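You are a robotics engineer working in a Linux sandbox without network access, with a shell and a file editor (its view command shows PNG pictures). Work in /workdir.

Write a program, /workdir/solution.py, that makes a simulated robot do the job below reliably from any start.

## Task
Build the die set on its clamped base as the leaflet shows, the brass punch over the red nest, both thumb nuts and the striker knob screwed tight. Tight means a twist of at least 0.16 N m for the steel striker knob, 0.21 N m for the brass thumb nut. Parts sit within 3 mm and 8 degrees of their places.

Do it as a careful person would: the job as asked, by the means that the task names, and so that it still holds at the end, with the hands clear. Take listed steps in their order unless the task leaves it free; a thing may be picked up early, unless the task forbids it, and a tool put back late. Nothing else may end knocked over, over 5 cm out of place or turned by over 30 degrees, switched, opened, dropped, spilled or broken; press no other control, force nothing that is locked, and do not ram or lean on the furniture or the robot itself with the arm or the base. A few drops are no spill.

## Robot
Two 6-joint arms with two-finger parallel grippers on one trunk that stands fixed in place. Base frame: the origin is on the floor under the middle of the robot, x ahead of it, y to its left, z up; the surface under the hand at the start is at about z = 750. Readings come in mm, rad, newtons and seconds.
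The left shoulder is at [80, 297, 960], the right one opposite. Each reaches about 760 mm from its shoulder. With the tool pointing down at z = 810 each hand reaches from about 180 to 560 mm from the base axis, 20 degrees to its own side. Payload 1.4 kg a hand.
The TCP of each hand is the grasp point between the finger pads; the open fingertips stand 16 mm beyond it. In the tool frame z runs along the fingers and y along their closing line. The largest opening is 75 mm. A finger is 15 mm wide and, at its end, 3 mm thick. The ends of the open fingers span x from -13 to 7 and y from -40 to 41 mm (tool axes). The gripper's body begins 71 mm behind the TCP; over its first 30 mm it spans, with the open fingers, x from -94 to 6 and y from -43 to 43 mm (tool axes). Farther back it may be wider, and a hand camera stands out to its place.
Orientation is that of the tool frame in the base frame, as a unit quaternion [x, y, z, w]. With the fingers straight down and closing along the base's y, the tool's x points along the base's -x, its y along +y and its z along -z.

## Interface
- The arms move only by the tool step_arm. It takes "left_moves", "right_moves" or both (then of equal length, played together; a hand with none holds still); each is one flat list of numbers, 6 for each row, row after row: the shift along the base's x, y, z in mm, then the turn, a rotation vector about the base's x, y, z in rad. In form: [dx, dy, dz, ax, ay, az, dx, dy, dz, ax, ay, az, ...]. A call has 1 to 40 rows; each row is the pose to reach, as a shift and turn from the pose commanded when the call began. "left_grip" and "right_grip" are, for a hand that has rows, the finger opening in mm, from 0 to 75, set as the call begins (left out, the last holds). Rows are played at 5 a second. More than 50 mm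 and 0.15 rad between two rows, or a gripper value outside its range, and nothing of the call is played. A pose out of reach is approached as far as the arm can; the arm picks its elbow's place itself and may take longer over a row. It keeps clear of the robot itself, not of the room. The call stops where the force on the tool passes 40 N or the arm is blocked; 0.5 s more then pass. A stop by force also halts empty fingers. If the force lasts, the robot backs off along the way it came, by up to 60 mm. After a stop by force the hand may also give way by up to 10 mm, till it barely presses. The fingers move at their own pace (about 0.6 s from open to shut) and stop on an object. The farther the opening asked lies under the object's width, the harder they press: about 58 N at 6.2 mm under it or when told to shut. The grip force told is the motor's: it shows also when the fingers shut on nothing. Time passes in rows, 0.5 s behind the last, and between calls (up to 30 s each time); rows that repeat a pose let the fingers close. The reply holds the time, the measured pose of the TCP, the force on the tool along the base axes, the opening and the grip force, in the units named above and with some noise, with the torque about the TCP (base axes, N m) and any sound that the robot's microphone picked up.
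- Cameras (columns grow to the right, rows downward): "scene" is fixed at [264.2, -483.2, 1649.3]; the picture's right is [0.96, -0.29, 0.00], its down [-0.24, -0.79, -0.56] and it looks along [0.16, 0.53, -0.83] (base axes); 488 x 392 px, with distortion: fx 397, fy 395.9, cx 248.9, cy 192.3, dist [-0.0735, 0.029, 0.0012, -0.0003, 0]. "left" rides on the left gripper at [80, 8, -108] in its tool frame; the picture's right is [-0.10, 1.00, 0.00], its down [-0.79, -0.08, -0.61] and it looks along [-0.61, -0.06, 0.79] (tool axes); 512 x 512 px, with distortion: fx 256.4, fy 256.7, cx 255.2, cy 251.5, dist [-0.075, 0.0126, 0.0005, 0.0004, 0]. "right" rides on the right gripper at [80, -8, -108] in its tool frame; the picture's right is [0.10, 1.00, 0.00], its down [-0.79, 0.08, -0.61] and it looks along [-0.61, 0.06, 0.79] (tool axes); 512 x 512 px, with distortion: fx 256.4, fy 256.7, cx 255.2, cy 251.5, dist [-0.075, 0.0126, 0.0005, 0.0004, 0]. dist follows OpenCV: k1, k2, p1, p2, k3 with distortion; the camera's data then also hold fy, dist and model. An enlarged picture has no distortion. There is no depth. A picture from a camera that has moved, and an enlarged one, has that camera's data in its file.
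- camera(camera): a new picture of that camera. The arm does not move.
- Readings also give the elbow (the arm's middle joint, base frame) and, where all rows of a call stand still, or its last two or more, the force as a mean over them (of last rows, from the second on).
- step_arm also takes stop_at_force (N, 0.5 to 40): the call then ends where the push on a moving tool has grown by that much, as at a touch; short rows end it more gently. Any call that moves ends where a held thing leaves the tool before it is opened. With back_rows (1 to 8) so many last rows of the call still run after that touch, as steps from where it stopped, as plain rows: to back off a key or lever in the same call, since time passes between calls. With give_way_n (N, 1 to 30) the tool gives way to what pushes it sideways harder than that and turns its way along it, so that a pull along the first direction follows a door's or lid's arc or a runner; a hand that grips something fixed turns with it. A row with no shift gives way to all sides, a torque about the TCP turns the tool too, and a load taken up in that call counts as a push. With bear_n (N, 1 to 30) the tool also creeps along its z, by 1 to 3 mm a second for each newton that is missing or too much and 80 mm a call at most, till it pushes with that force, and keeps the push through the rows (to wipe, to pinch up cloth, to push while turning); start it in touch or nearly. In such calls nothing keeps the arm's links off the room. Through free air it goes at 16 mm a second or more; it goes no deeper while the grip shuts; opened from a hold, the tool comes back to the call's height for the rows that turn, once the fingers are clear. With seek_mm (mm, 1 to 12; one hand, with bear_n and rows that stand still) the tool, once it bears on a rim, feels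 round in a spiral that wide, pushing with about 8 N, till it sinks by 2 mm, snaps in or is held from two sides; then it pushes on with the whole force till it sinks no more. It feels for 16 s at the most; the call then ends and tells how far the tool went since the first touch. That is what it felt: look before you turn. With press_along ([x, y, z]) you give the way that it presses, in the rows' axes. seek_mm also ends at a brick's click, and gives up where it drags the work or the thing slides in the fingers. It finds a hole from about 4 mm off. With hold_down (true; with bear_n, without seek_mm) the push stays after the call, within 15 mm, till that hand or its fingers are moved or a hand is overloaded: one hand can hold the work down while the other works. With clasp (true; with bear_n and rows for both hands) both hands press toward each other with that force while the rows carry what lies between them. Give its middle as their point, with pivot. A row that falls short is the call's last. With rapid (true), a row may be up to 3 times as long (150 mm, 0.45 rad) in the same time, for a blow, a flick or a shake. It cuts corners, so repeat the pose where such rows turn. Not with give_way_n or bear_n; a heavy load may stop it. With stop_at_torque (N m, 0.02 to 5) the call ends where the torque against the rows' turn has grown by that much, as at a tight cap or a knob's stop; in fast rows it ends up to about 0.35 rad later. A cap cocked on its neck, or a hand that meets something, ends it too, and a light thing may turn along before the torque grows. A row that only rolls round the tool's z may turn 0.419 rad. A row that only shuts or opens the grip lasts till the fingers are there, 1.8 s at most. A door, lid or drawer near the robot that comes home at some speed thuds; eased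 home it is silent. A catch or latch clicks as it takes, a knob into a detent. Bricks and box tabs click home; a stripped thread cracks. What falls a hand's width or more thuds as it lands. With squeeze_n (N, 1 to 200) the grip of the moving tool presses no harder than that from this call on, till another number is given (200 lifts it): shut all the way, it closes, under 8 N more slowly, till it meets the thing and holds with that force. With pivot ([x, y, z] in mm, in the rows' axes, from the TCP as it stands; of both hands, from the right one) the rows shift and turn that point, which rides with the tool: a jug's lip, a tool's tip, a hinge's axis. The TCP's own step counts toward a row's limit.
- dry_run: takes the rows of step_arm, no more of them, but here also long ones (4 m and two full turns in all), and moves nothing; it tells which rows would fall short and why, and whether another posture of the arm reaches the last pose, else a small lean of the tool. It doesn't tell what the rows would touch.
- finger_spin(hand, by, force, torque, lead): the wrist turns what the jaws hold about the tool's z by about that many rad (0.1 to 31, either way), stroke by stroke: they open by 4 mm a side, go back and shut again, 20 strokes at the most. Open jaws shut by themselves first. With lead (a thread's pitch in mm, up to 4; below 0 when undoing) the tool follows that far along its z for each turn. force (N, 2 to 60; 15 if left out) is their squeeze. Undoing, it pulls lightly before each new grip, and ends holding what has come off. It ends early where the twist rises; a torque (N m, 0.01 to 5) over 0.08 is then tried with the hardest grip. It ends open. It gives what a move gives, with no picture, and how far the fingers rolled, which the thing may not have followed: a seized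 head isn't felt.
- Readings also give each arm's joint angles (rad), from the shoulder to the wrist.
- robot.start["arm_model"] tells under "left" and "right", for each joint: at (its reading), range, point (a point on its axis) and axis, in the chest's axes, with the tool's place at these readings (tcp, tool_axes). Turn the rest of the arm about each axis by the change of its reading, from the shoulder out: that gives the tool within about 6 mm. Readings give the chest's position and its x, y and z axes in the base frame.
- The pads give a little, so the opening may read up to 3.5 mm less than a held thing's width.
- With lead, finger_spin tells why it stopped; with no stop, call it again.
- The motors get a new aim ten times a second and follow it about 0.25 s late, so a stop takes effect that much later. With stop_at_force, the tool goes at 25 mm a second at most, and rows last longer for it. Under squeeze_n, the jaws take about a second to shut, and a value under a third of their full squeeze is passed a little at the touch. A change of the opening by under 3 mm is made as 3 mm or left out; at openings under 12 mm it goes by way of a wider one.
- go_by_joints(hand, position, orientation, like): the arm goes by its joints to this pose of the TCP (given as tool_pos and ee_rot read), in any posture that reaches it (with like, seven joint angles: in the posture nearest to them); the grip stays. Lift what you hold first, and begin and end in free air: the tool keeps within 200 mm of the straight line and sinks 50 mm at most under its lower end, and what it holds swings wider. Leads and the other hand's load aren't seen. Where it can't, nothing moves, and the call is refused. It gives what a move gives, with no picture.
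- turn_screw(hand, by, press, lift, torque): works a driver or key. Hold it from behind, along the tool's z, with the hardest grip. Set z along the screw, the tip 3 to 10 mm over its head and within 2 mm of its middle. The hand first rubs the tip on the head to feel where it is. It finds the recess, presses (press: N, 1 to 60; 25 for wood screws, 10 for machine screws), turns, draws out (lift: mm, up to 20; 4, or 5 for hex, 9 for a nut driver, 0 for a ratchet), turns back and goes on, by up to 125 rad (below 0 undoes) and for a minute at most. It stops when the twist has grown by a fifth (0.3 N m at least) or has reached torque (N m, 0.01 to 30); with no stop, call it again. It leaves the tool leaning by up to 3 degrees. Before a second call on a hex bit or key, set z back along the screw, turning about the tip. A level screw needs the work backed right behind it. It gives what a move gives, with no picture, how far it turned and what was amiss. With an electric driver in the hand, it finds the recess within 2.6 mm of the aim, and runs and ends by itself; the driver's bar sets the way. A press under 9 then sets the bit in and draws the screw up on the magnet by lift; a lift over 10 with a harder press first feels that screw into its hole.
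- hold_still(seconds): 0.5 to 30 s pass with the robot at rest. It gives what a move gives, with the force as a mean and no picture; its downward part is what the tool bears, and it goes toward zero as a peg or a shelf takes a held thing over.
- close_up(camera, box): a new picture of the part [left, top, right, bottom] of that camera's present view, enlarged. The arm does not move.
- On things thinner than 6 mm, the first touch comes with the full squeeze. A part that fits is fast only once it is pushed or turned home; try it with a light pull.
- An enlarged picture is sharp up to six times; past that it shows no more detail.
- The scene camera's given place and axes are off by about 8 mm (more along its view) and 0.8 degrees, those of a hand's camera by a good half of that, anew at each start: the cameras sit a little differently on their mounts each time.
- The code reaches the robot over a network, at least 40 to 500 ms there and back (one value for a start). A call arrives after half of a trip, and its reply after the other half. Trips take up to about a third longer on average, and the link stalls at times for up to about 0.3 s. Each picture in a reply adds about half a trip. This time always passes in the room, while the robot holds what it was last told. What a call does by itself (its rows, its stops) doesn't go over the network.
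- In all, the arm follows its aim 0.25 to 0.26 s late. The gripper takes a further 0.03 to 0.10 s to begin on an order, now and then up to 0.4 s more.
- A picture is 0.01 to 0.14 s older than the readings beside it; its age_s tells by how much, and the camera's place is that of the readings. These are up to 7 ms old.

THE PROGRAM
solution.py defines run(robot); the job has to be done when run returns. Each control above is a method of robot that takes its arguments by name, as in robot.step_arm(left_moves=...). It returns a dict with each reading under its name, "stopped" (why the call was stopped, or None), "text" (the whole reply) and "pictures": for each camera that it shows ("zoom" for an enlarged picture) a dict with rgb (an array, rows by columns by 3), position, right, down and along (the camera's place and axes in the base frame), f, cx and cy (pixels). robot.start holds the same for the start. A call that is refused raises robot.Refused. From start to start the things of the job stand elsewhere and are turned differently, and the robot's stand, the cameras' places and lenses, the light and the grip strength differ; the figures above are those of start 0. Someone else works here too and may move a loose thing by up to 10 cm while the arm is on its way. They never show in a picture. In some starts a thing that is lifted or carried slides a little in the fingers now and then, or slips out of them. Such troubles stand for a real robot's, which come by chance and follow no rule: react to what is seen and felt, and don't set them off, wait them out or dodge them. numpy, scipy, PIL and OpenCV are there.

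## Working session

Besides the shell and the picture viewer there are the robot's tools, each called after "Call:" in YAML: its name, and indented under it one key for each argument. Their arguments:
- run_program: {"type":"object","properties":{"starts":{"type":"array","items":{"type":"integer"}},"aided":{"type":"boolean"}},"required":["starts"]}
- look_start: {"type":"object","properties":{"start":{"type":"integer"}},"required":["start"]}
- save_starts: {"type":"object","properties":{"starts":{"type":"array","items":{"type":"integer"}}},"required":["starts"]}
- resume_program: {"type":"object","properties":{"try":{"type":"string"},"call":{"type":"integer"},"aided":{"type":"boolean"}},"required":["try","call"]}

Start 0 reads:
t: 0.0
left_tool_pos: [303.1, 253.4, 1026.8]
left_ee_rot: [0.004, 1.0, -0.005, 0.003]
left_ft_force: [-0.2, 0.7, -0.6]
left_moment: [-0.06, -0.02, -0.01]
left_width: 75.0
left_grasp_force: 0.1
left_joint angles: [0.157, 0.077, 0.0, 1.557, 1.497, 1.562, 0.148]
left_elbow: [99.8, 294.0, 1223.1]
right_tool_pos: [399.6, -301.5, 884.8]
right_ee_rot: [-0.004, 1.0, -0.003, 0.003]
right_ft_force: [-0.6, -0.3, 0.6]
right_moment: [0.0, 0.01, 0.0]
right_width: 75.0
right_grasp_force: 0.0
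right_joint angles: [0.0, 0.471, 0.0, 1.62, 1.044, 1.578, -0.009]
right_elbow: [200.1, -300.1, 1195.1]
chest position: [0.2, 0.1, 959.9]
chest axes: [[1.0, 0.0, 0.0], [0.0, 1.0, 0.0], [0.0, 0.0, 1.0]]
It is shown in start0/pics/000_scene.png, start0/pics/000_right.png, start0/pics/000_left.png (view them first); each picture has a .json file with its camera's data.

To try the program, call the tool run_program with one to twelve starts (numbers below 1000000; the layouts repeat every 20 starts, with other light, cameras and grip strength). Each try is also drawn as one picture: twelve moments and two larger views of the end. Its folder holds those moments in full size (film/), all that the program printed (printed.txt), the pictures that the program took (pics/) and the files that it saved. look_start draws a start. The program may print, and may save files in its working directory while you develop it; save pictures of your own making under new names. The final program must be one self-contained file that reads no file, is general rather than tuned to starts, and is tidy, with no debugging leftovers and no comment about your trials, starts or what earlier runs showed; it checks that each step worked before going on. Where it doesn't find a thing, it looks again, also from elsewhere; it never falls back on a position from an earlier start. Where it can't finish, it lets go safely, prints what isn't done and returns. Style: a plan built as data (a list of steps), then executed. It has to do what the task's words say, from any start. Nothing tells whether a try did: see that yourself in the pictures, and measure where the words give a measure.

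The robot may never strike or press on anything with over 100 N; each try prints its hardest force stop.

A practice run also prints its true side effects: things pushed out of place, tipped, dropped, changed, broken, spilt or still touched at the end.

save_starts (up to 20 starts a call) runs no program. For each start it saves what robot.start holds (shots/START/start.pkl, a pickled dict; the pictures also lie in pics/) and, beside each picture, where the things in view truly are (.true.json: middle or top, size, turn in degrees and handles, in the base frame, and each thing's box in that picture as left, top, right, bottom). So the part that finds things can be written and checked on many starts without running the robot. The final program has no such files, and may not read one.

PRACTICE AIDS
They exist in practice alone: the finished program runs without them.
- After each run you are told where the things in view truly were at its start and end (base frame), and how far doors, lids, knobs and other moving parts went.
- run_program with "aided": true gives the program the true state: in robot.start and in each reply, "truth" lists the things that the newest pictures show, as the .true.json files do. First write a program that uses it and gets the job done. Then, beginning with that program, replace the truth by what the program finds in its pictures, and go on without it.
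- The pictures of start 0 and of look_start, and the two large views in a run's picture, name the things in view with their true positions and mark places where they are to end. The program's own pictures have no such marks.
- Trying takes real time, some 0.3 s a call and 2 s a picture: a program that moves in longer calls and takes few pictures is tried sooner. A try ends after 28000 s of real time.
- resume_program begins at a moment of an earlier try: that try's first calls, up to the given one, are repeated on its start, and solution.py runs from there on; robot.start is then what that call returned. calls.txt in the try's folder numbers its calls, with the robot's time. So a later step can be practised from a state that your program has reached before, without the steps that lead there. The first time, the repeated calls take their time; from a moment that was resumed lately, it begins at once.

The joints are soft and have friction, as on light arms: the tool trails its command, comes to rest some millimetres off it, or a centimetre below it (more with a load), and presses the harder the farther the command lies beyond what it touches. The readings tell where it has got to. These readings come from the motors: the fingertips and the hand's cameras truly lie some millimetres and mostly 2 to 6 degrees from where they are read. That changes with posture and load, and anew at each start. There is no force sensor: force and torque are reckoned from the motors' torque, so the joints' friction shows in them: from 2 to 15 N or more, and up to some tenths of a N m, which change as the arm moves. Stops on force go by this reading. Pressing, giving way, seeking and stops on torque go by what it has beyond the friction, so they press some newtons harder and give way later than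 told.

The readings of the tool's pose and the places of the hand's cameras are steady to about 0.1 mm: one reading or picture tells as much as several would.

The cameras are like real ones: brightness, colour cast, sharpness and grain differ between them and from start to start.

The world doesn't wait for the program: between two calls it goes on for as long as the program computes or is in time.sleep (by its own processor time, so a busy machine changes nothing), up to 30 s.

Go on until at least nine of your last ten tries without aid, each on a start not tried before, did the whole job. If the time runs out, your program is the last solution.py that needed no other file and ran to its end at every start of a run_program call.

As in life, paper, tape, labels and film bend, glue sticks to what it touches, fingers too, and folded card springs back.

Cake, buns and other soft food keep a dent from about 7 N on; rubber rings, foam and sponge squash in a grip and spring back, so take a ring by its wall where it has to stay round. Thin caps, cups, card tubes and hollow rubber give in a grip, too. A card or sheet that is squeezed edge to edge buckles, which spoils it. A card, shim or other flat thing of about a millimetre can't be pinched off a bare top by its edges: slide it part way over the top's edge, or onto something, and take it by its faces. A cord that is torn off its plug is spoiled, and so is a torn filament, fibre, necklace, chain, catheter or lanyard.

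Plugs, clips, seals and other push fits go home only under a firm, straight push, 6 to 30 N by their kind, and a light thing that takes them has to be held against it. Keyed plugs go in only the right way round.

```bash
cd /workdir; ls -laR . | head -50; nproc; free -g; python3 -c "import numpy, scipy, cv2, PIL; print(numpy.__version__, scipy.__version__, cv2.__version__, PIL.__version__)"; python3 --version; cat start0/pics/*.json
```

```text
.:
total 16
drwxr-xr-x  4 agent agent 4096 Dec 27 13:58 .
drwxr-xr-x 22 root  root  4096 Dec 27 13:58 ..
drwxr-xr-x  2 agent agent 4096 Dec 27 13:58 pics
drwxr-xr-x  3 agent agent 4096 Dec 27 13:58 start0

./pics:
total 8
drwxr-xr-x 2 agent agent 4096 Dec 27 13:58 .
drwxr-xr-x 4 agent agent 4096 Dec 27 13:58 ..

./start0:
total 12
drwxr-xr-x 3 agent agent 4096 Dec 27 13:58 .
drwxr-xr-x 4 agent agent 4096 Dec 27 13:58 ..
drwxr-xr-x 2 agent agent 4096 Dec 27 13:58 pics

./start0/pics:
total 940
drwxr-xr-x 2 agent agent   4096 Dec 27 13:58 .
drwxr-xr-x 3 agent agent   4096 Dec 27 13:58 ..
-rw-r--r-- 1 agent agent    274 Jan  1  1970 000_left.json
-rw-r--r-- 1 agent agent 333417 Jan  1  1970 000_left.png
-rw-r--r-- 1 agent agent    274 Jan  1  1970 000_right.json
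-rw-r--r-- 1 agent agent 310356 Jan  1  1970 000_right.png
-rw-r--r-- 1 agent agent    275 Jan  1  1970 000_scene.json
-rw-r--r-- 1 agent agent 292590 Jan  1  1970 000_scene.png
2
               total        used        free      shared  buff/cache   available
Mem:               3           0           3           0           0           3
Swap:              0           0           0
2.3.5 1.16.1 4.12.0 12.3.0
Python 3.13.15
{"position": [222.1, 262.9, 1134.1], "right": [0.1052, 0.9944, -0.0094], "down": [0.782, -0.0769, 0.6186], "along": [0.6144, -0.0725, -0.7856], "f": 256.4, "cx": 255.2, "cy": 251.5, "fy": 256.7, "dist": [-0.075, 0.0126, 0.0005, 0.0004, 0], "model": "radial", "age_s": 0.086}{"position": [319.2, -308.5, 991.5], "right": [-0.1054, 0.9944, -0.0069], "down": [0.7825, 0.0873, 0.6165], "along": [0.6137, 0.0596, -0.7873], "f": 256.4, "cx": 255.2, "cy": 251.5, "fy": 256.7, "dist": [-0.075, 0.0126, 0.0005, 0.0004, 0], "model": "radial", "age_s": 0.109}{"position": [264.2, -483.2, 1649.3], "right": [0.9556, -0.2948, 0.0], "down": [-0.2449, -0.7939, -0.5566], "along": [0.1641, 0.5318, -0.8308], "f": 397.0, "cx": 248.9, "cy": 192.3, "fy": 395.9, "dist": [-0.0735, 0.029, 0.0012, -0.0003, 0], "model": "radial", "age_s": 0.087}
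```

View /workdir/start0/pics/000_scene.png

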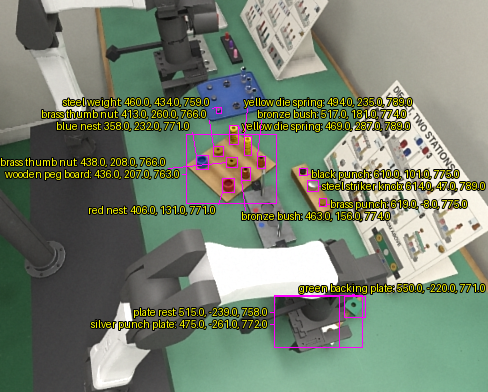

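View /workdir/start0/pics/000_right.png

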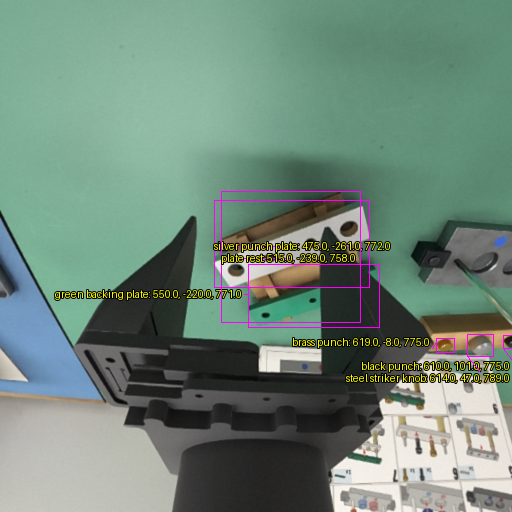

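View /workdir/start0/pics/000_left.png

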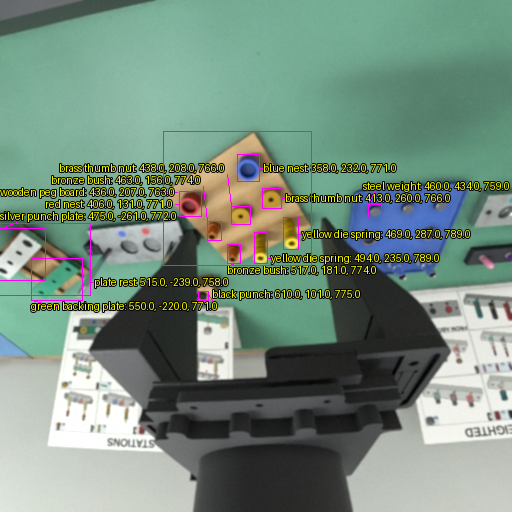

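Call:
save_starts:
  starts: [0,1,2,3,4,5,6,7,8,9,10,11,12,13,14,15,16,17,18,19]

```text
shots/0: start.pkl, pics/000_scene.true.json, pics/000_right.true.json, pics/000_left.true.json
shots/1: start.pkl, pics/000_scene.true.json, pics/000_right.true.json, pics/000_left.true.json
shots/2: start.pkl, pics/000_scene.true.json, pics/000_right.true.json, pics/000_left.true.json
shots/3: start.pkl, pics/000_scene.true.json, pics/000_right.true.json, pics/000_left.true.json
shots/4: start.pkl, pics/000_scene.true.json, pics/000_right.true.json, pics/000_left.true.json
shots/5: start.pkl, pics/000_scene.true.json, pics/000_right.true.json, pics/000_left.true.json
shots/6: start.pkl, pics/000_scene.true.json, pics/000_right.true.json, pics/000_left.true.json
shots/7: start.pkl, pics/000_scene.true.json, pics/000_right.true.json, pics/000_left.true.json
shots/8: start.pkl, pics/000_scene.true.json, pics/000_right.true.json, pics/000_left.true.json
shots/9: start.pkl, pics/000_scene.true.json, pics/000_right.true.json, pics/000_left.true.json
shots/10: start.pkl, pics/000_scene.true.json, pics/000_right.true.json, pics/000_left.true.json
shots/11: start.pkl, pics/000_scene.true.json, pics/000_right.true.json, pics/000_left.true.json
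shots/12: start.pkl, pics/000_scene.true.json, pics/000_right.true.json, pics/000_left.true.json
shots/13: start.pkl, pics/000_scene.true.json, pics/000_right.true.json, pics/000_left.true.json
shots/14: start.pkl, pics/000_scene.true.json, pics/000_right.true.json, pics/000_left.true.json
shots/15: start.pkl, pics/000_scene.true.json, pics/000_right.true.json, pics/000_left.true.json
shots/16: start.pkl, pics/000_scene.true.json, pics/000_right.true.json, pics/000_left.true.json
shots/17: start.pkl, pics/000_scene.true.json, pics/000_right.true.json, pics/000_left.true.json
shots/18: start.pkl, pics/000_scene.true.json, pics/000_right.true.json, pics/000_left.true.json
shots/19: start.pkl, pics/000_scene.true.json, pics/000_right.true.json, pics/000_left.true.json
```

```bash
cd /workdir; ls shots/0 shots/0/pics; cat shots/0/pics/000_scene.true.json; echo; python3 -c "
import pickle
s=pickle.load(open('shots/0/start.pkl','rb'))
for k,v in s.items():
    if k=='pictures':
        for c,p in v.items(): print(c,{a:(b if a!='rgb' else b.shape) for a,b in p.items()})
    else: print(k,v)
"
```

```text
shots/0:
pics
start.pkl

shots/0/pics:
000_left.json
000_left.png
000_left.true.json
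000_right.json
000_right.png
000_right.true.json
000_scene.json
000_scene.png
000_scene.true.json
{"time_s": 0.0, "things": [{"name": "silver punch plate", "centre": [475.0, -261.0, 772.0], "size": [164.0, 40.0, 12.0], "yaw": -61.0, "tilt": 0, "foot_top_z": [766.0, 778.0], "box": [274, 296, 339, 347]}, {"name": "green backing plate", "centre": [550.0, -220.0, 771.0], "size": [164.0, 34.0, 10.0], "yaw": -61.0, "tilt": 0, "foot_top_z": [766.0, 776.0], "box": [344, 296, 365, 317]}, {"name": "red nest", "centre": [406.0, 131.0, 771.0], "size": [32.0, 32.0, 24.0], "yaw": -64.0, "tilt": 0, "foot_top_z": [759.0, 783.0], "box": [222, 178, 234, 192]}, {"name": "yellow die spring", "centre": [469.0, 287.0, 789.0], "size": [22.0, 22.0, 60.0], "yaw": -64.0, "tilt": 0, "foot_top_z": [759.0, 819.0], "box": [229, 125, 238, 144]}, {"name": "bronze bush", "centre": [517.0, 181.0, 774.0], "size": [24.0, 24.0, 30.0], "yaw": -64.0, "tilt": 0, "foot_top_z": [759.0, 789.0], "box": [257, 156, 265, 168]}, {"name": "brass punch", "centre": [619.0, -8.0, 775.0], "size": [19.0, 19.0, 38.0], "yaw": -85.0, "tilt": 0, "foot_top_z": [756.0, 794.0], "box": [319, 198, 326, 206]}, {"name": "blue nest", "centre": [358.0, 232.0, 771.0], "size": [32.0, 32.0, 24.0], "yaw": -64.0, "tilt": 0, "foot_top_z": [759.0, 783.0], "box": [196, 155, 208, 169]}, {"name": "yellow die spring", "centre": [494.0, 235.0, 789.0], "size": [22.0, 22.0, 60.0], "yaw": -64.0, "tilt": 0, "foot_top_z": [759.0, 819.0], "box": [244, 136, 251, 155]}, {"name": "bronze bush", "centre": [463.0, 156.0, 774.0], "size": [24.0, 24.0, 30.0], "yaw": -64.0, "tilt": 0, "foot_top_z": [759.0, 789.0], "box": [241, 167, 250, 180]}, {"name": "black punch", "centre": [610.0, 101.0, 775.0], "size": [19.0, 19.0, 38.0], "yaw": -85.0, "tilt": 0, "foot_top_z":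 [756.0, 794.0], "box": [299, 168, 307, 175]}, {"name": "steel striker knob", "centre": [614.0, 47.0, 789.0], "size": [28.0, 28.0, 27.0], "yaw": -85.0, "tilt": 0, "foot_top_z": [776.0, 803.0], "box": [307, 180, 318, 191]}, {"name": "brass thumb nut", "centre": [413.0, 260.0, 766.0], "size": [30.0, 30.0, 15.0], "yaw": -64.0, "tilt": 0, "foot_top_z": [759.0, 774.0], "box": [213, 146, 223, 156]}, {"name": "brass thumb nut", "centre": [438.0, 208.0, 766.0], "size": [30.0, 30.0, 15.0], "yaw": -64.0, "tilt": 0, "foot_top_z": [759.0, 774.0], "box": [226, 157, 237, 167]}, {"name": "plate rest", "centre": [515.0, -239.0, 758.0], "size": [140.0, 150.0, 16.0], "yaw": -61.0, "tilt": 0, "foot_top_z": [750.0, 766.0], "box": [274, 295, 362, 347]}, {"name": "wooden peg board", "centre": [436.0, 207.0, 763.0], "size": [176.0, 190.0, 27.0], "yaw": -64.0, "tilt": 0, "foot_top_z": [750.0, 777.0], "box": [186, 134, 276, 203]}, {"name": "steel weight", "centre": [460.0, 434.0, 759.0], "size": [18.0, 18.0, 11.0], "yaw": -90.0, "tilt": 0, "foot_top_z": [754.0, 765.0], "box": [216, 107, 221, 113]}]}
stopped None
text t: 0.0
left_tool_pos: [303.1, 253.4, 1026.8]
left_ee_rot: [0.004, 1.0, -0.005, 0.003]
left_ft_force: [-0.2, 0.7, -0.6]
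left_moment: [-0.06, -0.02, -0.01]
left_width: 75.0
left_grasp_force: 0.1
left_joint angles: [0.157, 0.077, 0.0, 1.557, 1.497, 1.562, 0.148]
left_elbow: [99.8, 294.0, 1223.1]
right_tool_pos: [399.6, -301.5, 884.8]
right_ee_rot: [-0.004, 1.0, -0.003, 0.003]
right_ft_force: [-0.6, -0.3, 0.6]
right_moment: [0.0, 0.01, 0.0]
right_width: 75.0
right_grasp_force: 0.0
right_joint angles: [0.0, 0.471, 0.0, 1.62, 1.044, 1.578, -0.009]
right_elbow: [200.1, -300.1, 1195.1]
chest position: [0.2, 0.1, 959.9]
chest axes: [[1.0, 0.0, 0.0], [0.0, 1.0, 0.0], [0.0, 0.0, 1.0]]
t 0.0
left_tool_pos [303.1, 253.4, 1026.8]
left_ee_rot [0.004, 1.0, -0.005, 0.003]
left_ft_force [-0.2, 0.7, -0.6]
left_moment [-0.06, -0.02, -0.01]
left_width 75.0
left_grasp_force 0.1
left_joint angles [0.157, 0.077, 0.0, 1.557, 1.497, 1.562, 0.148]
left_elbow [99.8, 294.0, 1223.1]
right_tool_pos [399.6, -301.5, 884.8]
right_ee_rot [-0.004, 1.0, -0.003, 0.003]
right_ft_force [-0.6, -0.3, 0.6]
right_moment [0.0, 0.01, 0.0]
right_width 75.0
right_grasp_force 0.0
right_joint angles [0.0, 0.471, 0.0, 1.62, 1.044, 1.578, -0.009]
right_elbow [200.1, -300.1, 1195.1]
chest position [0.2, 0.1, 959.9]
chest axes [[1.0, 0.0, 0.0], [0.0, 1.0, 0.0], [0.0, 0.0, 1.0]]
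scene {'position': array([ 264.2, -483.2, 1649.3]), 'right': array([ 0.9556, -0.2948,  0.    ]), 'down': array([-0.2449, -0.7939, -0.5566]), 'along': array([ 0.1641,  0.5318, -0.8308]), 'f': 397.0, 'cx': 248.9, 'cy': 192.3, 'fy': 395.9, 'dist': array([-0.0735,  0.029 ,  0.0012, -0.0003,  0.    ]), 'model': 'radial', 'age_s': 0.087, 'rgb': (392, 488, 3)}
right {'position': array([ 319.2, -308.5,  991.5]), 'right': array([-0.1054,  0.9944, -0.0069]), 'down': array([0.7825, 0.0873, 0.6165]), 'along': array([ 0.6137,  0.0596, -0.7873]), 'f': 256.4, 'cx': 255.2, 'cy': 251.5, 'fy': 256.7, 'dist': array([-0.075 ,  0.0126,  0.0005,  0.0004,  0.    ]), 'model': 'radial', 'age_s': 0.109, 'rgb': (512, 512, 3)}
left {'position': array([ 222.1,  262.9, 1134.1]), 'right': array([ 0.1052,  0.9944, -0.0094]), 'down': array([ 0.782 , -0.0769,  0.6186]), 'along': array([ 0.6144, -0.0725, -0.7856]), 'f': 256.4, 'cx': 255.2, 'cy': 251.5, 'fy': 256.7, 'dist': array([-0.075 ,  0.0126,  0.0005,  0.0004,  0.    ]), 'model': 'radial', 'age_s': 0.086, 'rgb': (512, 512, 3)}
arm_model {'left': {'at': [0.15656, 0.07749, 0.0, 1.55736, 1.49819, 1.56137, 0.14888], 'range': [[-2.58309, 3.01942], [-1.53589, 2.05949], [0.0, 0.0], [0.03491, 3.05433], [-1.53589, 1.53589], [0.03491, 3.10669], [-2.05949, 2.05949]], 'point': [[60.0, 300.0, -40.9], [79.8, 296.9, 0.0], [79.8, 296.9, 0.0], [100.0, 293.7, 263.2], [345.3, 255.0, 307.4], [384.9, 248.7, 233.7], [346.1, 254.5, 198.1]], 'axis': [[0.0, 0.0, -1.0], [0.1559, 0.9878, 0.0], [0.0, 0.0, 0.0], [0.1559, 0.9878, 0.0], [0.1559, 0.9878, 0.0], [0.9877, -0.1559, 0.0085], [-0.0069, 0.0107, 0.9999]], 'slides': [False, False, False, False, False, False, False], 'tcp': [303.0, 253.4, 66.8], 'tool_axes': [[-0.9999, 0.0076, -0.007], [0.0077, 0.9999, -0.0106], [0.0069, -0.0107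, -0.9999]]}, 'right': {'at': [-0.00017, 0.47159, 0.0, 1.62036, 1.04353, 1.5776, -0.00803], 'range': [[-2.58309, 3.01942], [-1.53589, 2.05949], [0.0, 0.0], [0.03491, 3.05433], [-1.53589, 1.53589], [0.03491, 3.10669], [-2.05949, 2.05949]], 'point': [[60.0, -300.0, -40.9], [80.0, -300.0, 0.0], [80.0, -300.0, 0.0], [199.9, -300.0, 235.2], [442.3, -300.0, 165.3], [482.2, -300.0, 91.5], [442.9, -300.3, 56.0]], 'axis': [[0.0, 0.0, 1.0], [0.0001, 1.0, 0.0], [0.0, 0.0, 0.0], [0.0001, 1.0, 0.0], [0.0001, 1.0, 0.0], [-1.0, 0.0001, -0.0061], [0.0061, -0.0068, -1.0]], 'slides': [False, False, False, False, False, False, False], 'tcp': [399.7, -301.5, -75.3], 'tool_axes': [[-1.0, -0.008, -0.006], [-0.008, 0.9999, -0.0069], [0.0061, -0.0068, -1.0]]}}
```

```bash
cd /workdir; mkdir -p tmp; python3 -c "
from PIL import Image
for g in range(2):
    W=Image.new('RGB',(488*4,392*3))
    for i in range(10):
        W.paste(Image.open(f'shots/{g*10+i}/pics/000_scene.png'),((i%4)*488,(i//4)*392))
    W.save(f'tmp/scenes{g}.png')
"
```

```text
(no output)
```

View /workdir/tmp/scenes0.png

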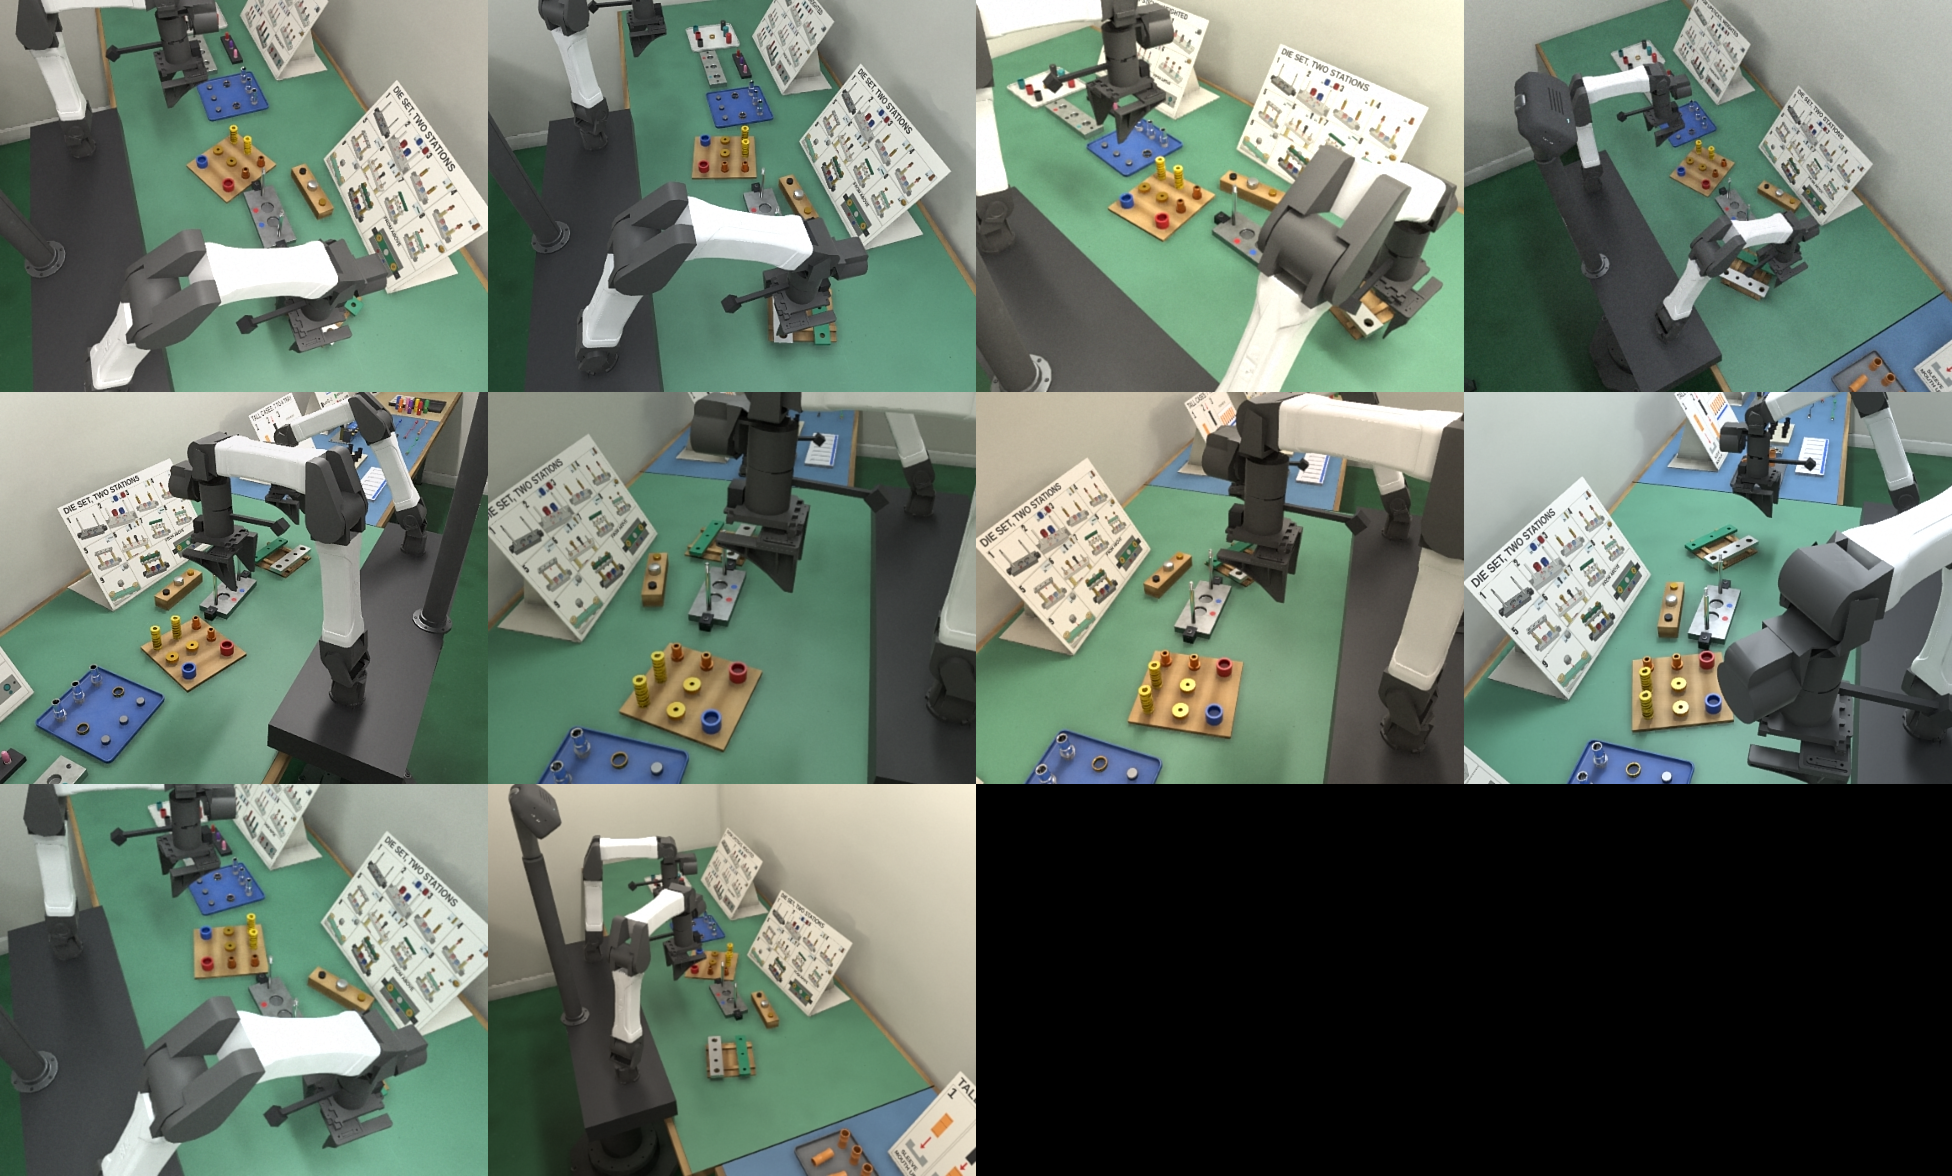

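View /workdir/tmp/scenes1.png

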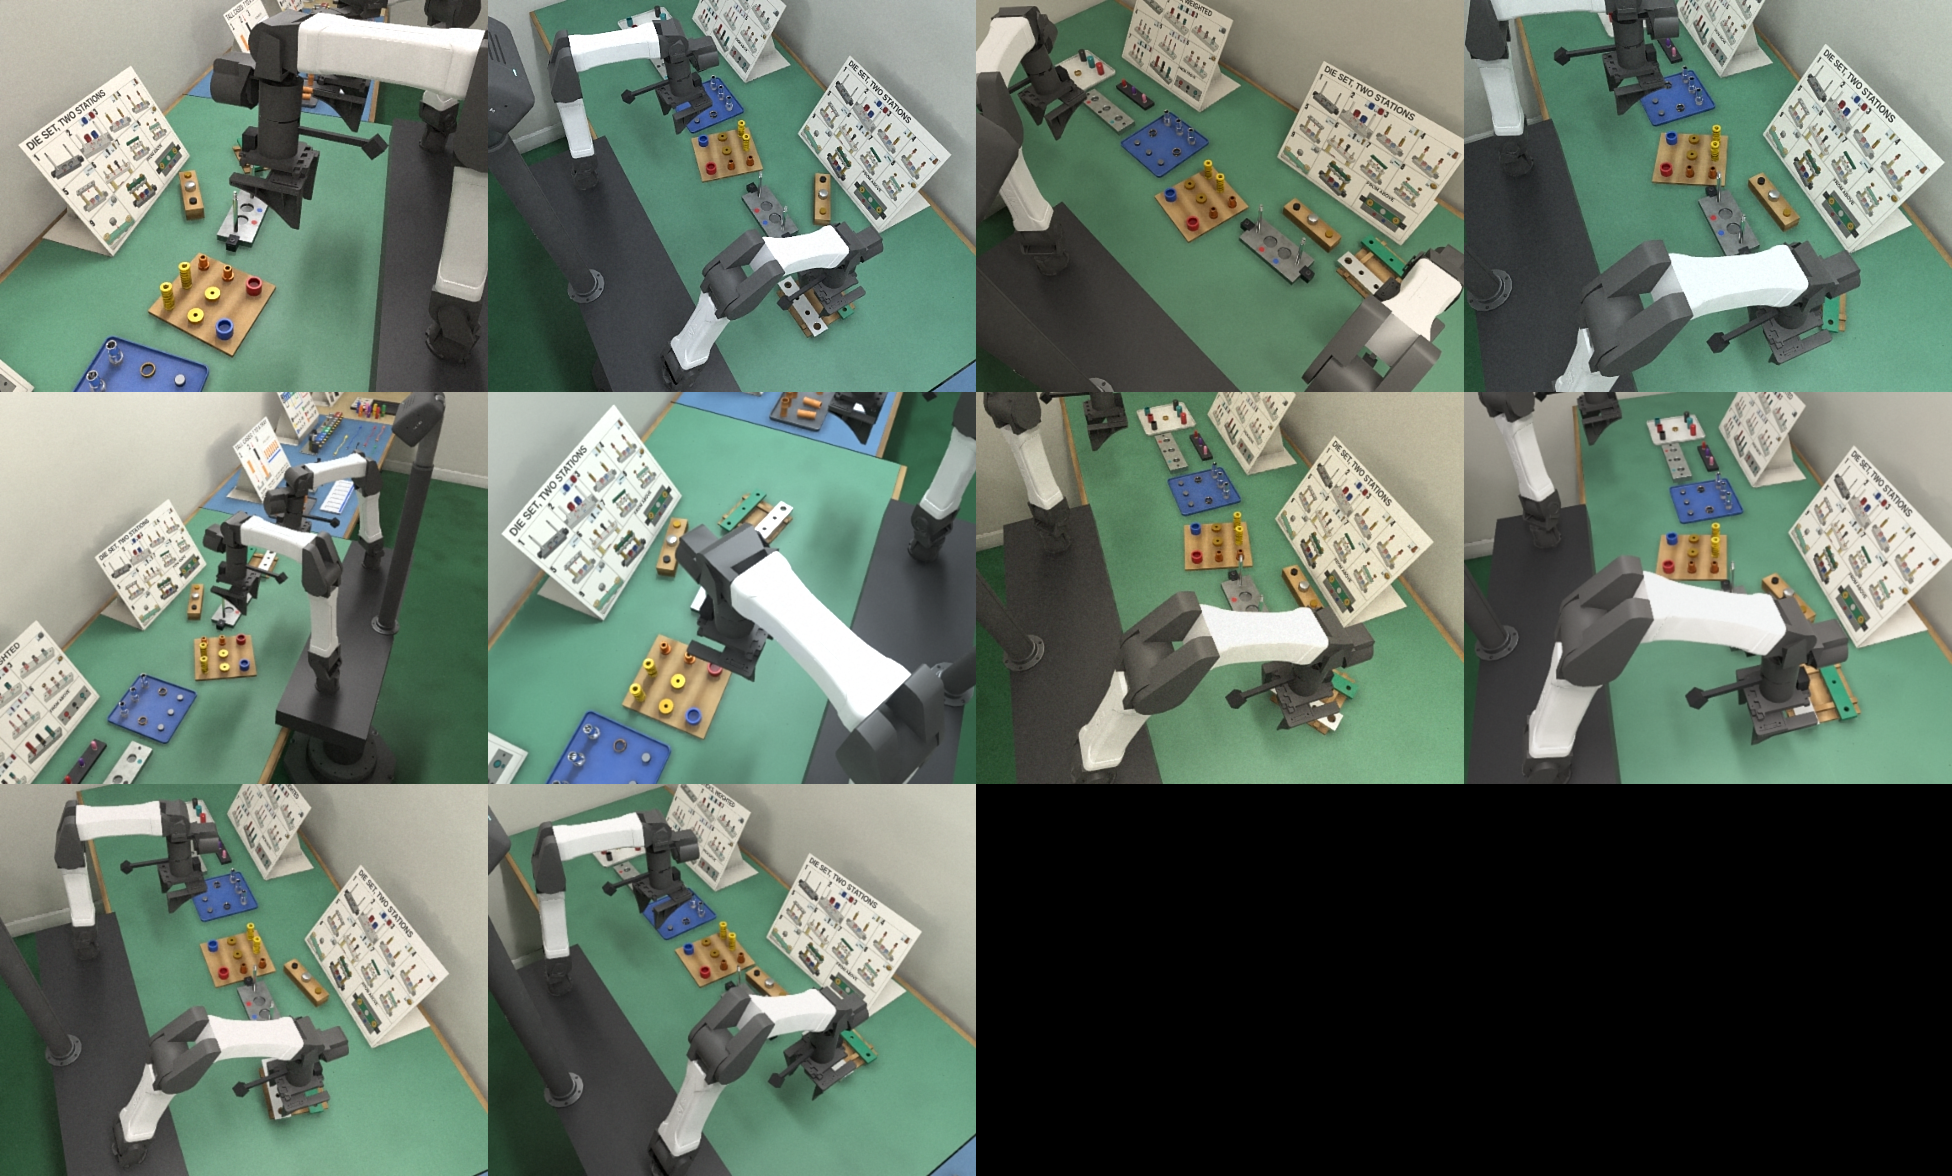

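```bash
cd /workdir; python3 -c "
import json,pickle
for i in range(20):
    T={}
    for c in ['scene','left','right']:
        for t in json.load(open(f'shots/{i}/pics/000_{c}.true.json'))['things']:
            T[(t['name'],tuple(t['centre']))]=t
    s=pickle.load(open(f'shots/{i}/start.pkl','rb'))
    print(i,s['left_tool_pos'],s['right_tool_pos'],s['chest position'])
    print('   ',' | '.join('%s %s %d'%(k[0],[int(a) for a in k[1]],t['yaw']) for k,t in sorted(T.items()) if any(w in k[0] for w in ['plate','board','punch','knob','nest','base','die s'][:6]) ))
names=set()
for i in range(20):
    for c in ['scene','left','right']:
        for t in json.load(open(f'shots/{i}/pics/000_{c}.true.json'))['things']: names.add((t['name'],tuple(t['size'])))
for n in sorted(names): print(n)
"
```

```text
0 [303.1, 253.4, 1026.8] [399.6, -301.5, 884.8] [0.2, 0.1, 959.9]
    black punch [610, 101, 775] -85 | blue nest [358, 232, 771] -64 | brass punch [619, -8, 775] -85 | green backing plate [550, -220, 771] -61 | plate rest [515, -239, 758] -61 | red nest [406, 131, 771] -64 | silver punch plate [475, -261, 772] -61 | steel striker knob [614, 47, 789] -85 | wooden peg board [436, 207, 763] -64
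1 [211.9, 506.8, 1025.3] [400.0, -299.6, 884.2] [0.0, 0.0, 959.9]
    black punch [572, 93, 775] -83 | blue nest [374, 329, 771] -103 | brass punch [585, -16, 775] -83 | green backing plate [524, -272, 771] -105 | plate rest [486, -262, 758] -105 | red nest [349, 220, 771] -103 | silver punch plate [442, -250, 772] -105 | steel striker knob [579, 38, 789] -83
2 [314.1, 242.7, 1026.8] [400.1, -302.0, 884.6] [0.1, -0.0, 959.9]
    black punch [587, 176, 775] -78 | blue nest [359, 304, 771] -82 | brass punch [608, 69, 775] -78 | green backing plate [566, -247, 771] -105 | plate rest [527, -237, 758] -105 | red nest [375, 193, 771] -82 | silver punch plate [484, -225, 772] -105 | steel striker knob [597, 122, 789] -78 | wooden peg board [426, 257, 763] -82
3 [297.2, 259.9, 1026.5] [400.3, -301.5, 884.5] [0.0, 0.1, 959.9]
    black punch [621, 36, 775] -66 | blue nest [386, 264, 771] -62 | brass punch [665, -65, 775] -66 | green backing plate [428, -195, 771] -58 | plate rest [394, -217, 758] -58 | red nest [438, 165, 771] -62 | silver punch plate [356, -241, 772] -58 | steel striker knob [643, -15, 789] -66 | wooden peg board [465, 242, 763] -62
4 [310.6, 248.1, 1026.3] [400.1, -301.6, 884.6] [-0.1, -0.1, 959.8]
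    black punch [615, 113, 775] -94 | blue nest [412, 318, 771] -110 | brass punch [608, 3, 775] -94 | green backing plate [478, -239, 771] -101 | plate rest [439, -231, 758] -101 | red nest [373, 212, 771] -110 | silver punch plate [395, -223, 772] -101 | steel striker knob [612, 58, 789] -94 | wooden peg board [449, 244, 763] -110
5 [304.3, 251.2, 1026.7] [400.0, -301.6, 884.7] [0.0, 0.1, 960.1]
    black punch [617, 49, 775] -74 | blue nest [402, 342, 771] -99 | brass punch [647, -56, 775] -74 | green backing plate [567, -197, 771] -95 | plate rest [527, -194, 758] -95 | red nest [385, 231, 771] -99 | silver punch plate [482, -190, 772] -95 | steel striker knob [632, -3, 789] -74 | wooden peg board [453, 277, 763] -99
6 [275.1, 190.4, 1026.9] [400.4, -302.2, 884.8] [0.0, -0.2, 959.9]
    black punch [618, -26, 775] -101 | blue nest [365, 293, 771] -83 | brass punch [598, -134, 775] -101 | green backing plate [480, -218, 771] -116 | plate rest [444, -200, 758] -116 | punch block [608, -80, 767] -101 | red nest [379, 182, 771] -83 | silver punch plate [403, -181, 772] -116 | steel striker knob [608, -80, 789] -101 | wooden peg board [431, 245, 763] -83
7 [218.8, 501.6, 1025.6] [400.3, -301.6, 884.5] [-0.1, 0.1, 959.9]
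    black punch [570, 81, 775] -79 | blue nest [419, 274, 771] -69 | brass punch [592, -26, 775] -79 | green backing plate [563, -280, 771] -126 | plate rest [531, -256, 758] -126 | red nest [459, 169, 771] -69 | silver punch plate [495, -230, 772] -126 | steel striker knob [581, 28, 789] -79
8 [318.2, 240.0, 1026.4] [400.4, -301.8, 884.5] [-0.1, -0.1, 960.2]
    black punch [612, 45, 775] -61 | blue nest [402, 311, 771] -107 | brass punch [665, -51, 775] -61 | green backing plate [574, -193, 771] -88 | plate rest [534, -194, 758] -88 | red nest [369, 204, 771] -107 | silver punch plate [489, -196, 772] -88 | steel striker knob [639, -3, 789] -61 | wooden peg board [443, 240, 763] -107
9 [316.3, 237.7, 1026.9] [261.7, -82.3, 1026.6] [0.0, -0.1, 960.1]
    black punch [579, -45, 775] -93 | blue nest [471, 305, 771] -118 | brass punch [573, -155, 775] -93 | green backing plate [421, -273, 771] -107 | plate rest [383, -261, 758] -107 | red nest [418, 206, 771] -118 | silver punch plate [339, -248, 772] -107 | steel striker knob [576, -100, 789] -93 | wooden peg board [497, 227, 763] -118
10 [317.1, 238.2, 1026.9] [261.7, -77.3, 1026.7] [-0.0, 0.0, 960.1]
    black punch [609, 26, 775] -59 | blue nest [420, 326, 771] -102 | brass punch [665, -69, 775] -59 | green backing plate [549, -246, 771] -56 | red nest [398, 216, 771] -102 | silver punch plate [479, -294, 772] -56 | steel striker knob [637, -21, 789] -59 | wooden peg board [468, 259, 763] -102
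11 [313.4, 240.8, 1026.7] [399.9, -301.3, 884.4] [0.2, 0.1, 959.9]
    black punch [668, 20, 775] -125 | blue nest [435, 337, 771] -105 | brass punch [605, -70, 775] -125 | green backing plate [491, -268, 771] -88 | plate rest [451, -269, 758] -88 | red nest [407, 229, 771] -105 | silver punch plate [406, -270, 772] -88 | steel striker knob [637, -25, 789] -125 | wooden peg board [479, 268, 763] -105
12 [217.1, 502.8, 1026.2] [400.0, -302.0, 884.5] [-0.0, -0.1, 959.9]
    black punch [599, 48, 775] -93 | blue nest [400, 317, 771] -100 | brass punch [593, -62, 775] -93 | green backing plate [650, -212, 771] -96 | plate rest [610, -207, 758] -96 | red nest [381, 207, 771] -100 | silver punch plate [565, -202, 772] -96 | steel striker knob [596, -7, 789] -93
13 [314.7, 241.6, 1026.6] [400.0, -302.4, 884.5] [0.1, -0.1, 960.1]
    black punch [601, 74, 775] -83 | blue nest [450, 317, 771] -118 | brass punch [613, -36, 775] -83 | green backing plate [607, -252, 771] -125 | plate rest [574, -229, 758] -125 | red nest [398, 218, 771] -118 | silver punch plate [537, -204, 772] -125 | steel striker knob [607, 19, 789] -83 | wooden peg board [477, 240, 763] -118
14 [317.4, 237.9, 1026.8] [264.6, -74.3, 1025.9] [-0.1, 0.0, 960.2]
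    black punch [592, 88, 775] -68 | blue nest [331, 252, 771] -61 | brass punch [633, -14, 775] -68 | green backing plate [543, -269, 771] -86 | red nest [385, 153, 771] -61 | silver punch plate [458, -275, 772] -86 | steel striker knob [612, 37, 789] -68 | wooden peg board [411, 231, 763] -61
15 [303.2, 144.7, 1026.8] [267.0, -449.7, 1024.8] [0.1, -0.0, 960.0]
    black punch [626, -92, 775] -77 | blue nest [405, 226, 771] -89 | brass punch [651, -199, 775] -77 | green backing plate [515, -325, 771] -105 | plate rest [477, -314, 758] -105 | red nest [406, 114, 771] -89 | silver punch plate [433, -302, 772] -105 | steel striker knob [638, -145, 789] -77 | wooden peg board [466, 170, 763] -89
16 [224.7, 495.9, 1024.8] [399.8, -301.7, 884.8] [-0.1, 0.2, 960.1]
    black punch [630, 48, 775] -90 | blue nest [437, 312, 771] -106 | brass punch [630, -62, 775] -90 | green backing plate [566, -234, 771] -56 | plate rest [533, -256, 758] -56 | red nest [406, 204, 771] -106 | silver punch plate [496, -282, 772] -56 | steel striker knob [630, -7, 789] -90
17 [216.1, 502.9, 1026.1] [400.0, -301.8, 884.5] [-0.0, -0.1, 960.1]
    black punch [597, 73, 775] -74 | blue nest [380, 318, 771] -106 | brass punch [627, -33, 775] -74 | green backing plate [621, -225, 771] -92 | plate rest [581, -223, 758] -92 | red nest [350, 211, 771] -106 | silver punch plate [536, -221, 772] -92 | steel striker knob [612, 20, 789] -74
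18 [303.7, 252.7, 1026.9] [400.3, -301.6, 884.7] [0.0, 0.1, 959.9]
    black punch [621, 102, 775] -76 | blue nest [420, 272, 771] -91 | brass punch [648, -4, 775] -76 | green backing plate [512, -246, 771] -99 | plate rest [472, -239, 758] -99 | red nest [418, 160, 771] -91 | silver punch plate [428, -232, 772] -99 | steel striker knob [635, 49, 789] -76 | wooden peg board [479, 215, 763] -91
19 [319.7, 232.7, 1026.9] [400.3, -301.2, 884.4] [-0.0, -0.0, 960.0]
    black punch [561, 92, 775] -85 | blue nest [455, 305, 771] -95 | brass punch [570, -18, 775] -85 | green backing plate [641, -228, 771] -92 | plate rest [601, -226, 758] -92 | red nest [446, 194, 771] -95 | silver punch plate [556, -225, 772] -92 | steel striker knob [566, 37, 789] -85 | wooden peg board [511, 245, 763] -95
('black punch', (19.0, 19.0, 38.0))
('blue nest', (32.0, 32.0, 24.0))
('brass punch', (19.0, 19.0, 38.0))
('brass thumb nut', (30.0, 30.0, 15.0))
('bronze bush', (24.0, 24.0, 30.0))
('gold collar', (24.0, 24.0, 9.0))
('green backing plate', (164.0, 34.0, 10.0))
('plate rest', (140.0, 150.0, 16.0))
('punch block', (160.0, 44.0, 34.0))
('red nest', (32.0, 32.0, 24.0))
('silver punch plate', (164.0, 40.0, 12.0))
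('steel striker knob', (28.0, 28.0, 27.0))
('steel weight', (18.0, 18.0, 11.0))
('wooden peg board', (176.0, 190.0, 27.0))
('yellow die spring', (22.0, 22.0, 60.0))
```

```bash
cd /workdir; cat > solution.py <<'EOF'
import numpy as np
def run(robot):
    r = robot.step_arm(right_moves=sum([[-150*k/8,-200*k/8,140*k/8,0,0,0] for k in range(1,9)],[]),
                       left_moves=sum([[-100*k/8,200*k/8,0,0,0,0] for k in range(1,9)],[]))
    print(r['text']); print(r.keys()); print(r['pictures'].keys())
    r = robot.camera(camera='scene'); print(r['text'])
    for box in [[250,35,460,200],[260,45,360,125],[350,55,450,135],[255,100,355,180],[340,110,440,200],[130,150,250,245],[225,180,345,290]]:
        r = robot.close_up(camera='scene', box=box)
        print(r['text']); p=r['pictures']['zoom']; print({k:(v if k!='rgb' else v.shape) for k,v in p.items()})
EOF
```

```text
(no output)
```

Call:
run_program:
  starts: [2]
  aided: true

```text
start 2: the program ran to its end; ended at 3 s after 9 calls; force stops 0; side effects: none; picture: runs/002_start2/film.png
truly, at the start (base frame, mm): silver punch plate middle [484.0, -225.0, 772.0], turned -105.0 degrees; green backing plate middle [566.0, -247.0, 771.0], turned -105.0 degrees; red nest middle [375.0, 193.0, 771.0], turned -82.0 degrees; yellow die spring middle [481.0, 324.0, 789.0], turned -82.0 degrees; bronze bush middle [496.0, 209.0, 774.0], turned -82.0 degrees; brass punch middle [608.0, 69.0, 775.0], turned -78.0 degrees; blue nest middle [359.0, 304.0, 771.0], turned -82.0 degrees; yellow die spring middle [490.0, 266.0, 789.0], turned -82.0 degrees; bronze bush middle [437.0, 200.0, 774.0], turned -82.0 degrees; black punch middle [587.0, 176.0, 775.0], turned -78.0 degrees; steel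 striker knob middle [597.0, 122.0, 789.0], turned -78.0 degrees; brass thumb nut middle [420.0, 315.0, 766.0], turned -82.0 degrees; brass thumb nut middle [428.0, 257.0, 766.0], turned -82.0 degrees; plate rest middle [527.0, -237.0, 758.0], turned -105.0 degrees; wooden peg board middle [426.0, 257.0, 763.0], turned -82.0 degrees; steel weight middle [460.0, 434.0, 759.0], turned -90.0 degrees
truly, at the end (base frame, mm): silver punch plate middle [484.0, -225.0, 772.0], turned -105.0 degrees; green backing plate middle [566.0, -247.0, 771.0], turned -105.0 degrees; red nest middle [375.0, 193.0, 771.0], turned -82.0 degrees; yellow die spring middle [481.0, 324.0, 789.0], turned -82.0 degrees; bronze bush middle [496.0, 209.0, 774.0], turned -82.0 degrees; brass punch middle [608.0, 69.0, 775.0], turned -78.0 degrees; blue nest middle [359.0, 304.0, 771.0], turned -82.0 degrees; yellow die spring middle [490.0, 266.0, 789.0], turned -82.0 degrees; bronze bush middle [437.0, 200.0, 774.0], turned -82.0 degrees; black punch middle [587.0, 176.0, 775.0], turned -78.0 degrees; steel striker knob middle [597.0, 122.0, 789.0], turned -78.0 degrees; brass thumb nut middle [420.0, 315.0, 766.0], turned -82.0 degrees; brass thumb nut middle [428.0, 257.0, 766.0], turned -82.0 degrees; steel weight middle [460.0, 434.0, 759.0], turned -90.0 degrees; steel weight middle [460.0, 490.0, 759.0], turned -90.0 degrees; steel weight middle [460.0, 546.0, 759.0], turned -90.0 degrees
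width', 'left_grasp_force', 'left_joint angles', 'left_elbow', 'right_tool_pos', 'right_ee_rot', 'right_ft_force', 'right_moment', 'right_width', 'right_grasp_force', 'right_joint angles', 'right_elbow', "left joints allow a turn about the tool's z of", "right joints allow a turn about the tool's z of", 'chest position', 'chest axes', 'truth', 'pictures'])
dict_keys([])
taken
2.27 times; it has an f, cx and cy of its own
{'position': array([ -79.8, -449.2, 1532.9]), 'right': array([ 0.7048, -0.7094,  0.    ]), 'down': array([-0.4643, -0.4613, -0.7561]), 'along': array([ 0.5364,  0.5328, -0.6545]), 'f': 1110.8, 'cx': -2.6, 'cy': 370.4, 'age_s': 0.129, 'rgb': (392, 488, 3)}
4.79 times; it has an f, cx and cy of its own
{'position': array([ -79.8, -449.2, 1532.9]), 'right': array([ 0.7048, -0.7094,  0.    ]), 'down': array([-0.4643, -0.4613, -0.7561]), 'along': array([ 0.5364,  0.5328, -0.6545]), 'f': 2338.5, 'cx': -51.9, 'cy': 715.3, 'age_s': 0.109, 'rgb': (392, 488, 3)}
4.73 times; it has an f, cx and cy of its own
{'position': array([ -79.8, -449.2, 1532.9]), 'right': array([ 0.7048, -0.7094,  0.    ]), 'down': array([-0.4643, -0.4613, -0.7561]), 'along': array([ 0.5364,  0.5328, -0.6545]), 'f': 2307.9, 'cx': -480.1, 'cy': 663.8, 'age_s': 0.122, 'rgb': (392, 488, 3)}
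4.84 times; it has an f, cx and cy of its own
{'position': array([ -79.8, -449.2, 1532.9]), 'right': array([ 0.7048, -0.7094,  0.    ]), 'down': array([-0.4643, -0.4613, -0.7561]), 'along': array([ 0.5364,  0.5328, -0.6545]), 'f': 2365.4, 'cx': -29.5, 'cy': 451.3, 'age_s': 0.135, 'rgb': (392, 488, 3)}
4.28 times; it has an f, cx and cy of its own
{'position': array([ -79.8, -449.2, 1532.9]), 'right': array([ 0.7048, -0.7094,  0.    ]), 'down': array([-0.4643, -0.4613, -0.7561]), 'along': array([ 0.5364,  0.5328, -0.6545]), 'f': 2092.1, 'cx': -366.8, 'cy': 358.7, 'age_s': 0.138, 'rgb': (392, 488, 3)}
4.05 times; it has an f, cx and cy of its own
{'position': array([ -79.8, -449.2, 1532.9]), 'right': array([ 0.7048, -0.7094,  0.    ]), 'down': array([-0.4643, -0.4613, -0.7561]), 'along': array([ 0.5364,  0.5328, -0.6545]), 'f': 1976.3, 'cx': 483.5, 'cy': 174.7, 'age_s': 0.118, 'rgb': (392, 488, 3)}
3.53 times; it has an f, cx and cy of its own
{'position': array([ -79.8, -449.2, 1532.9]), 'right': array([ 0.7048, -0.7094,  0.    ]), 'down': array([-0.4643, -0.4613, -0.7561]), 'along': array([ 0.5364,  0.5328, -0.6545]), 'f': 1725.3, 'cx': 115.6, 'cy': 43.8, 'age_s': 0.131, 'rgb': (392, 488, 3)}
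```

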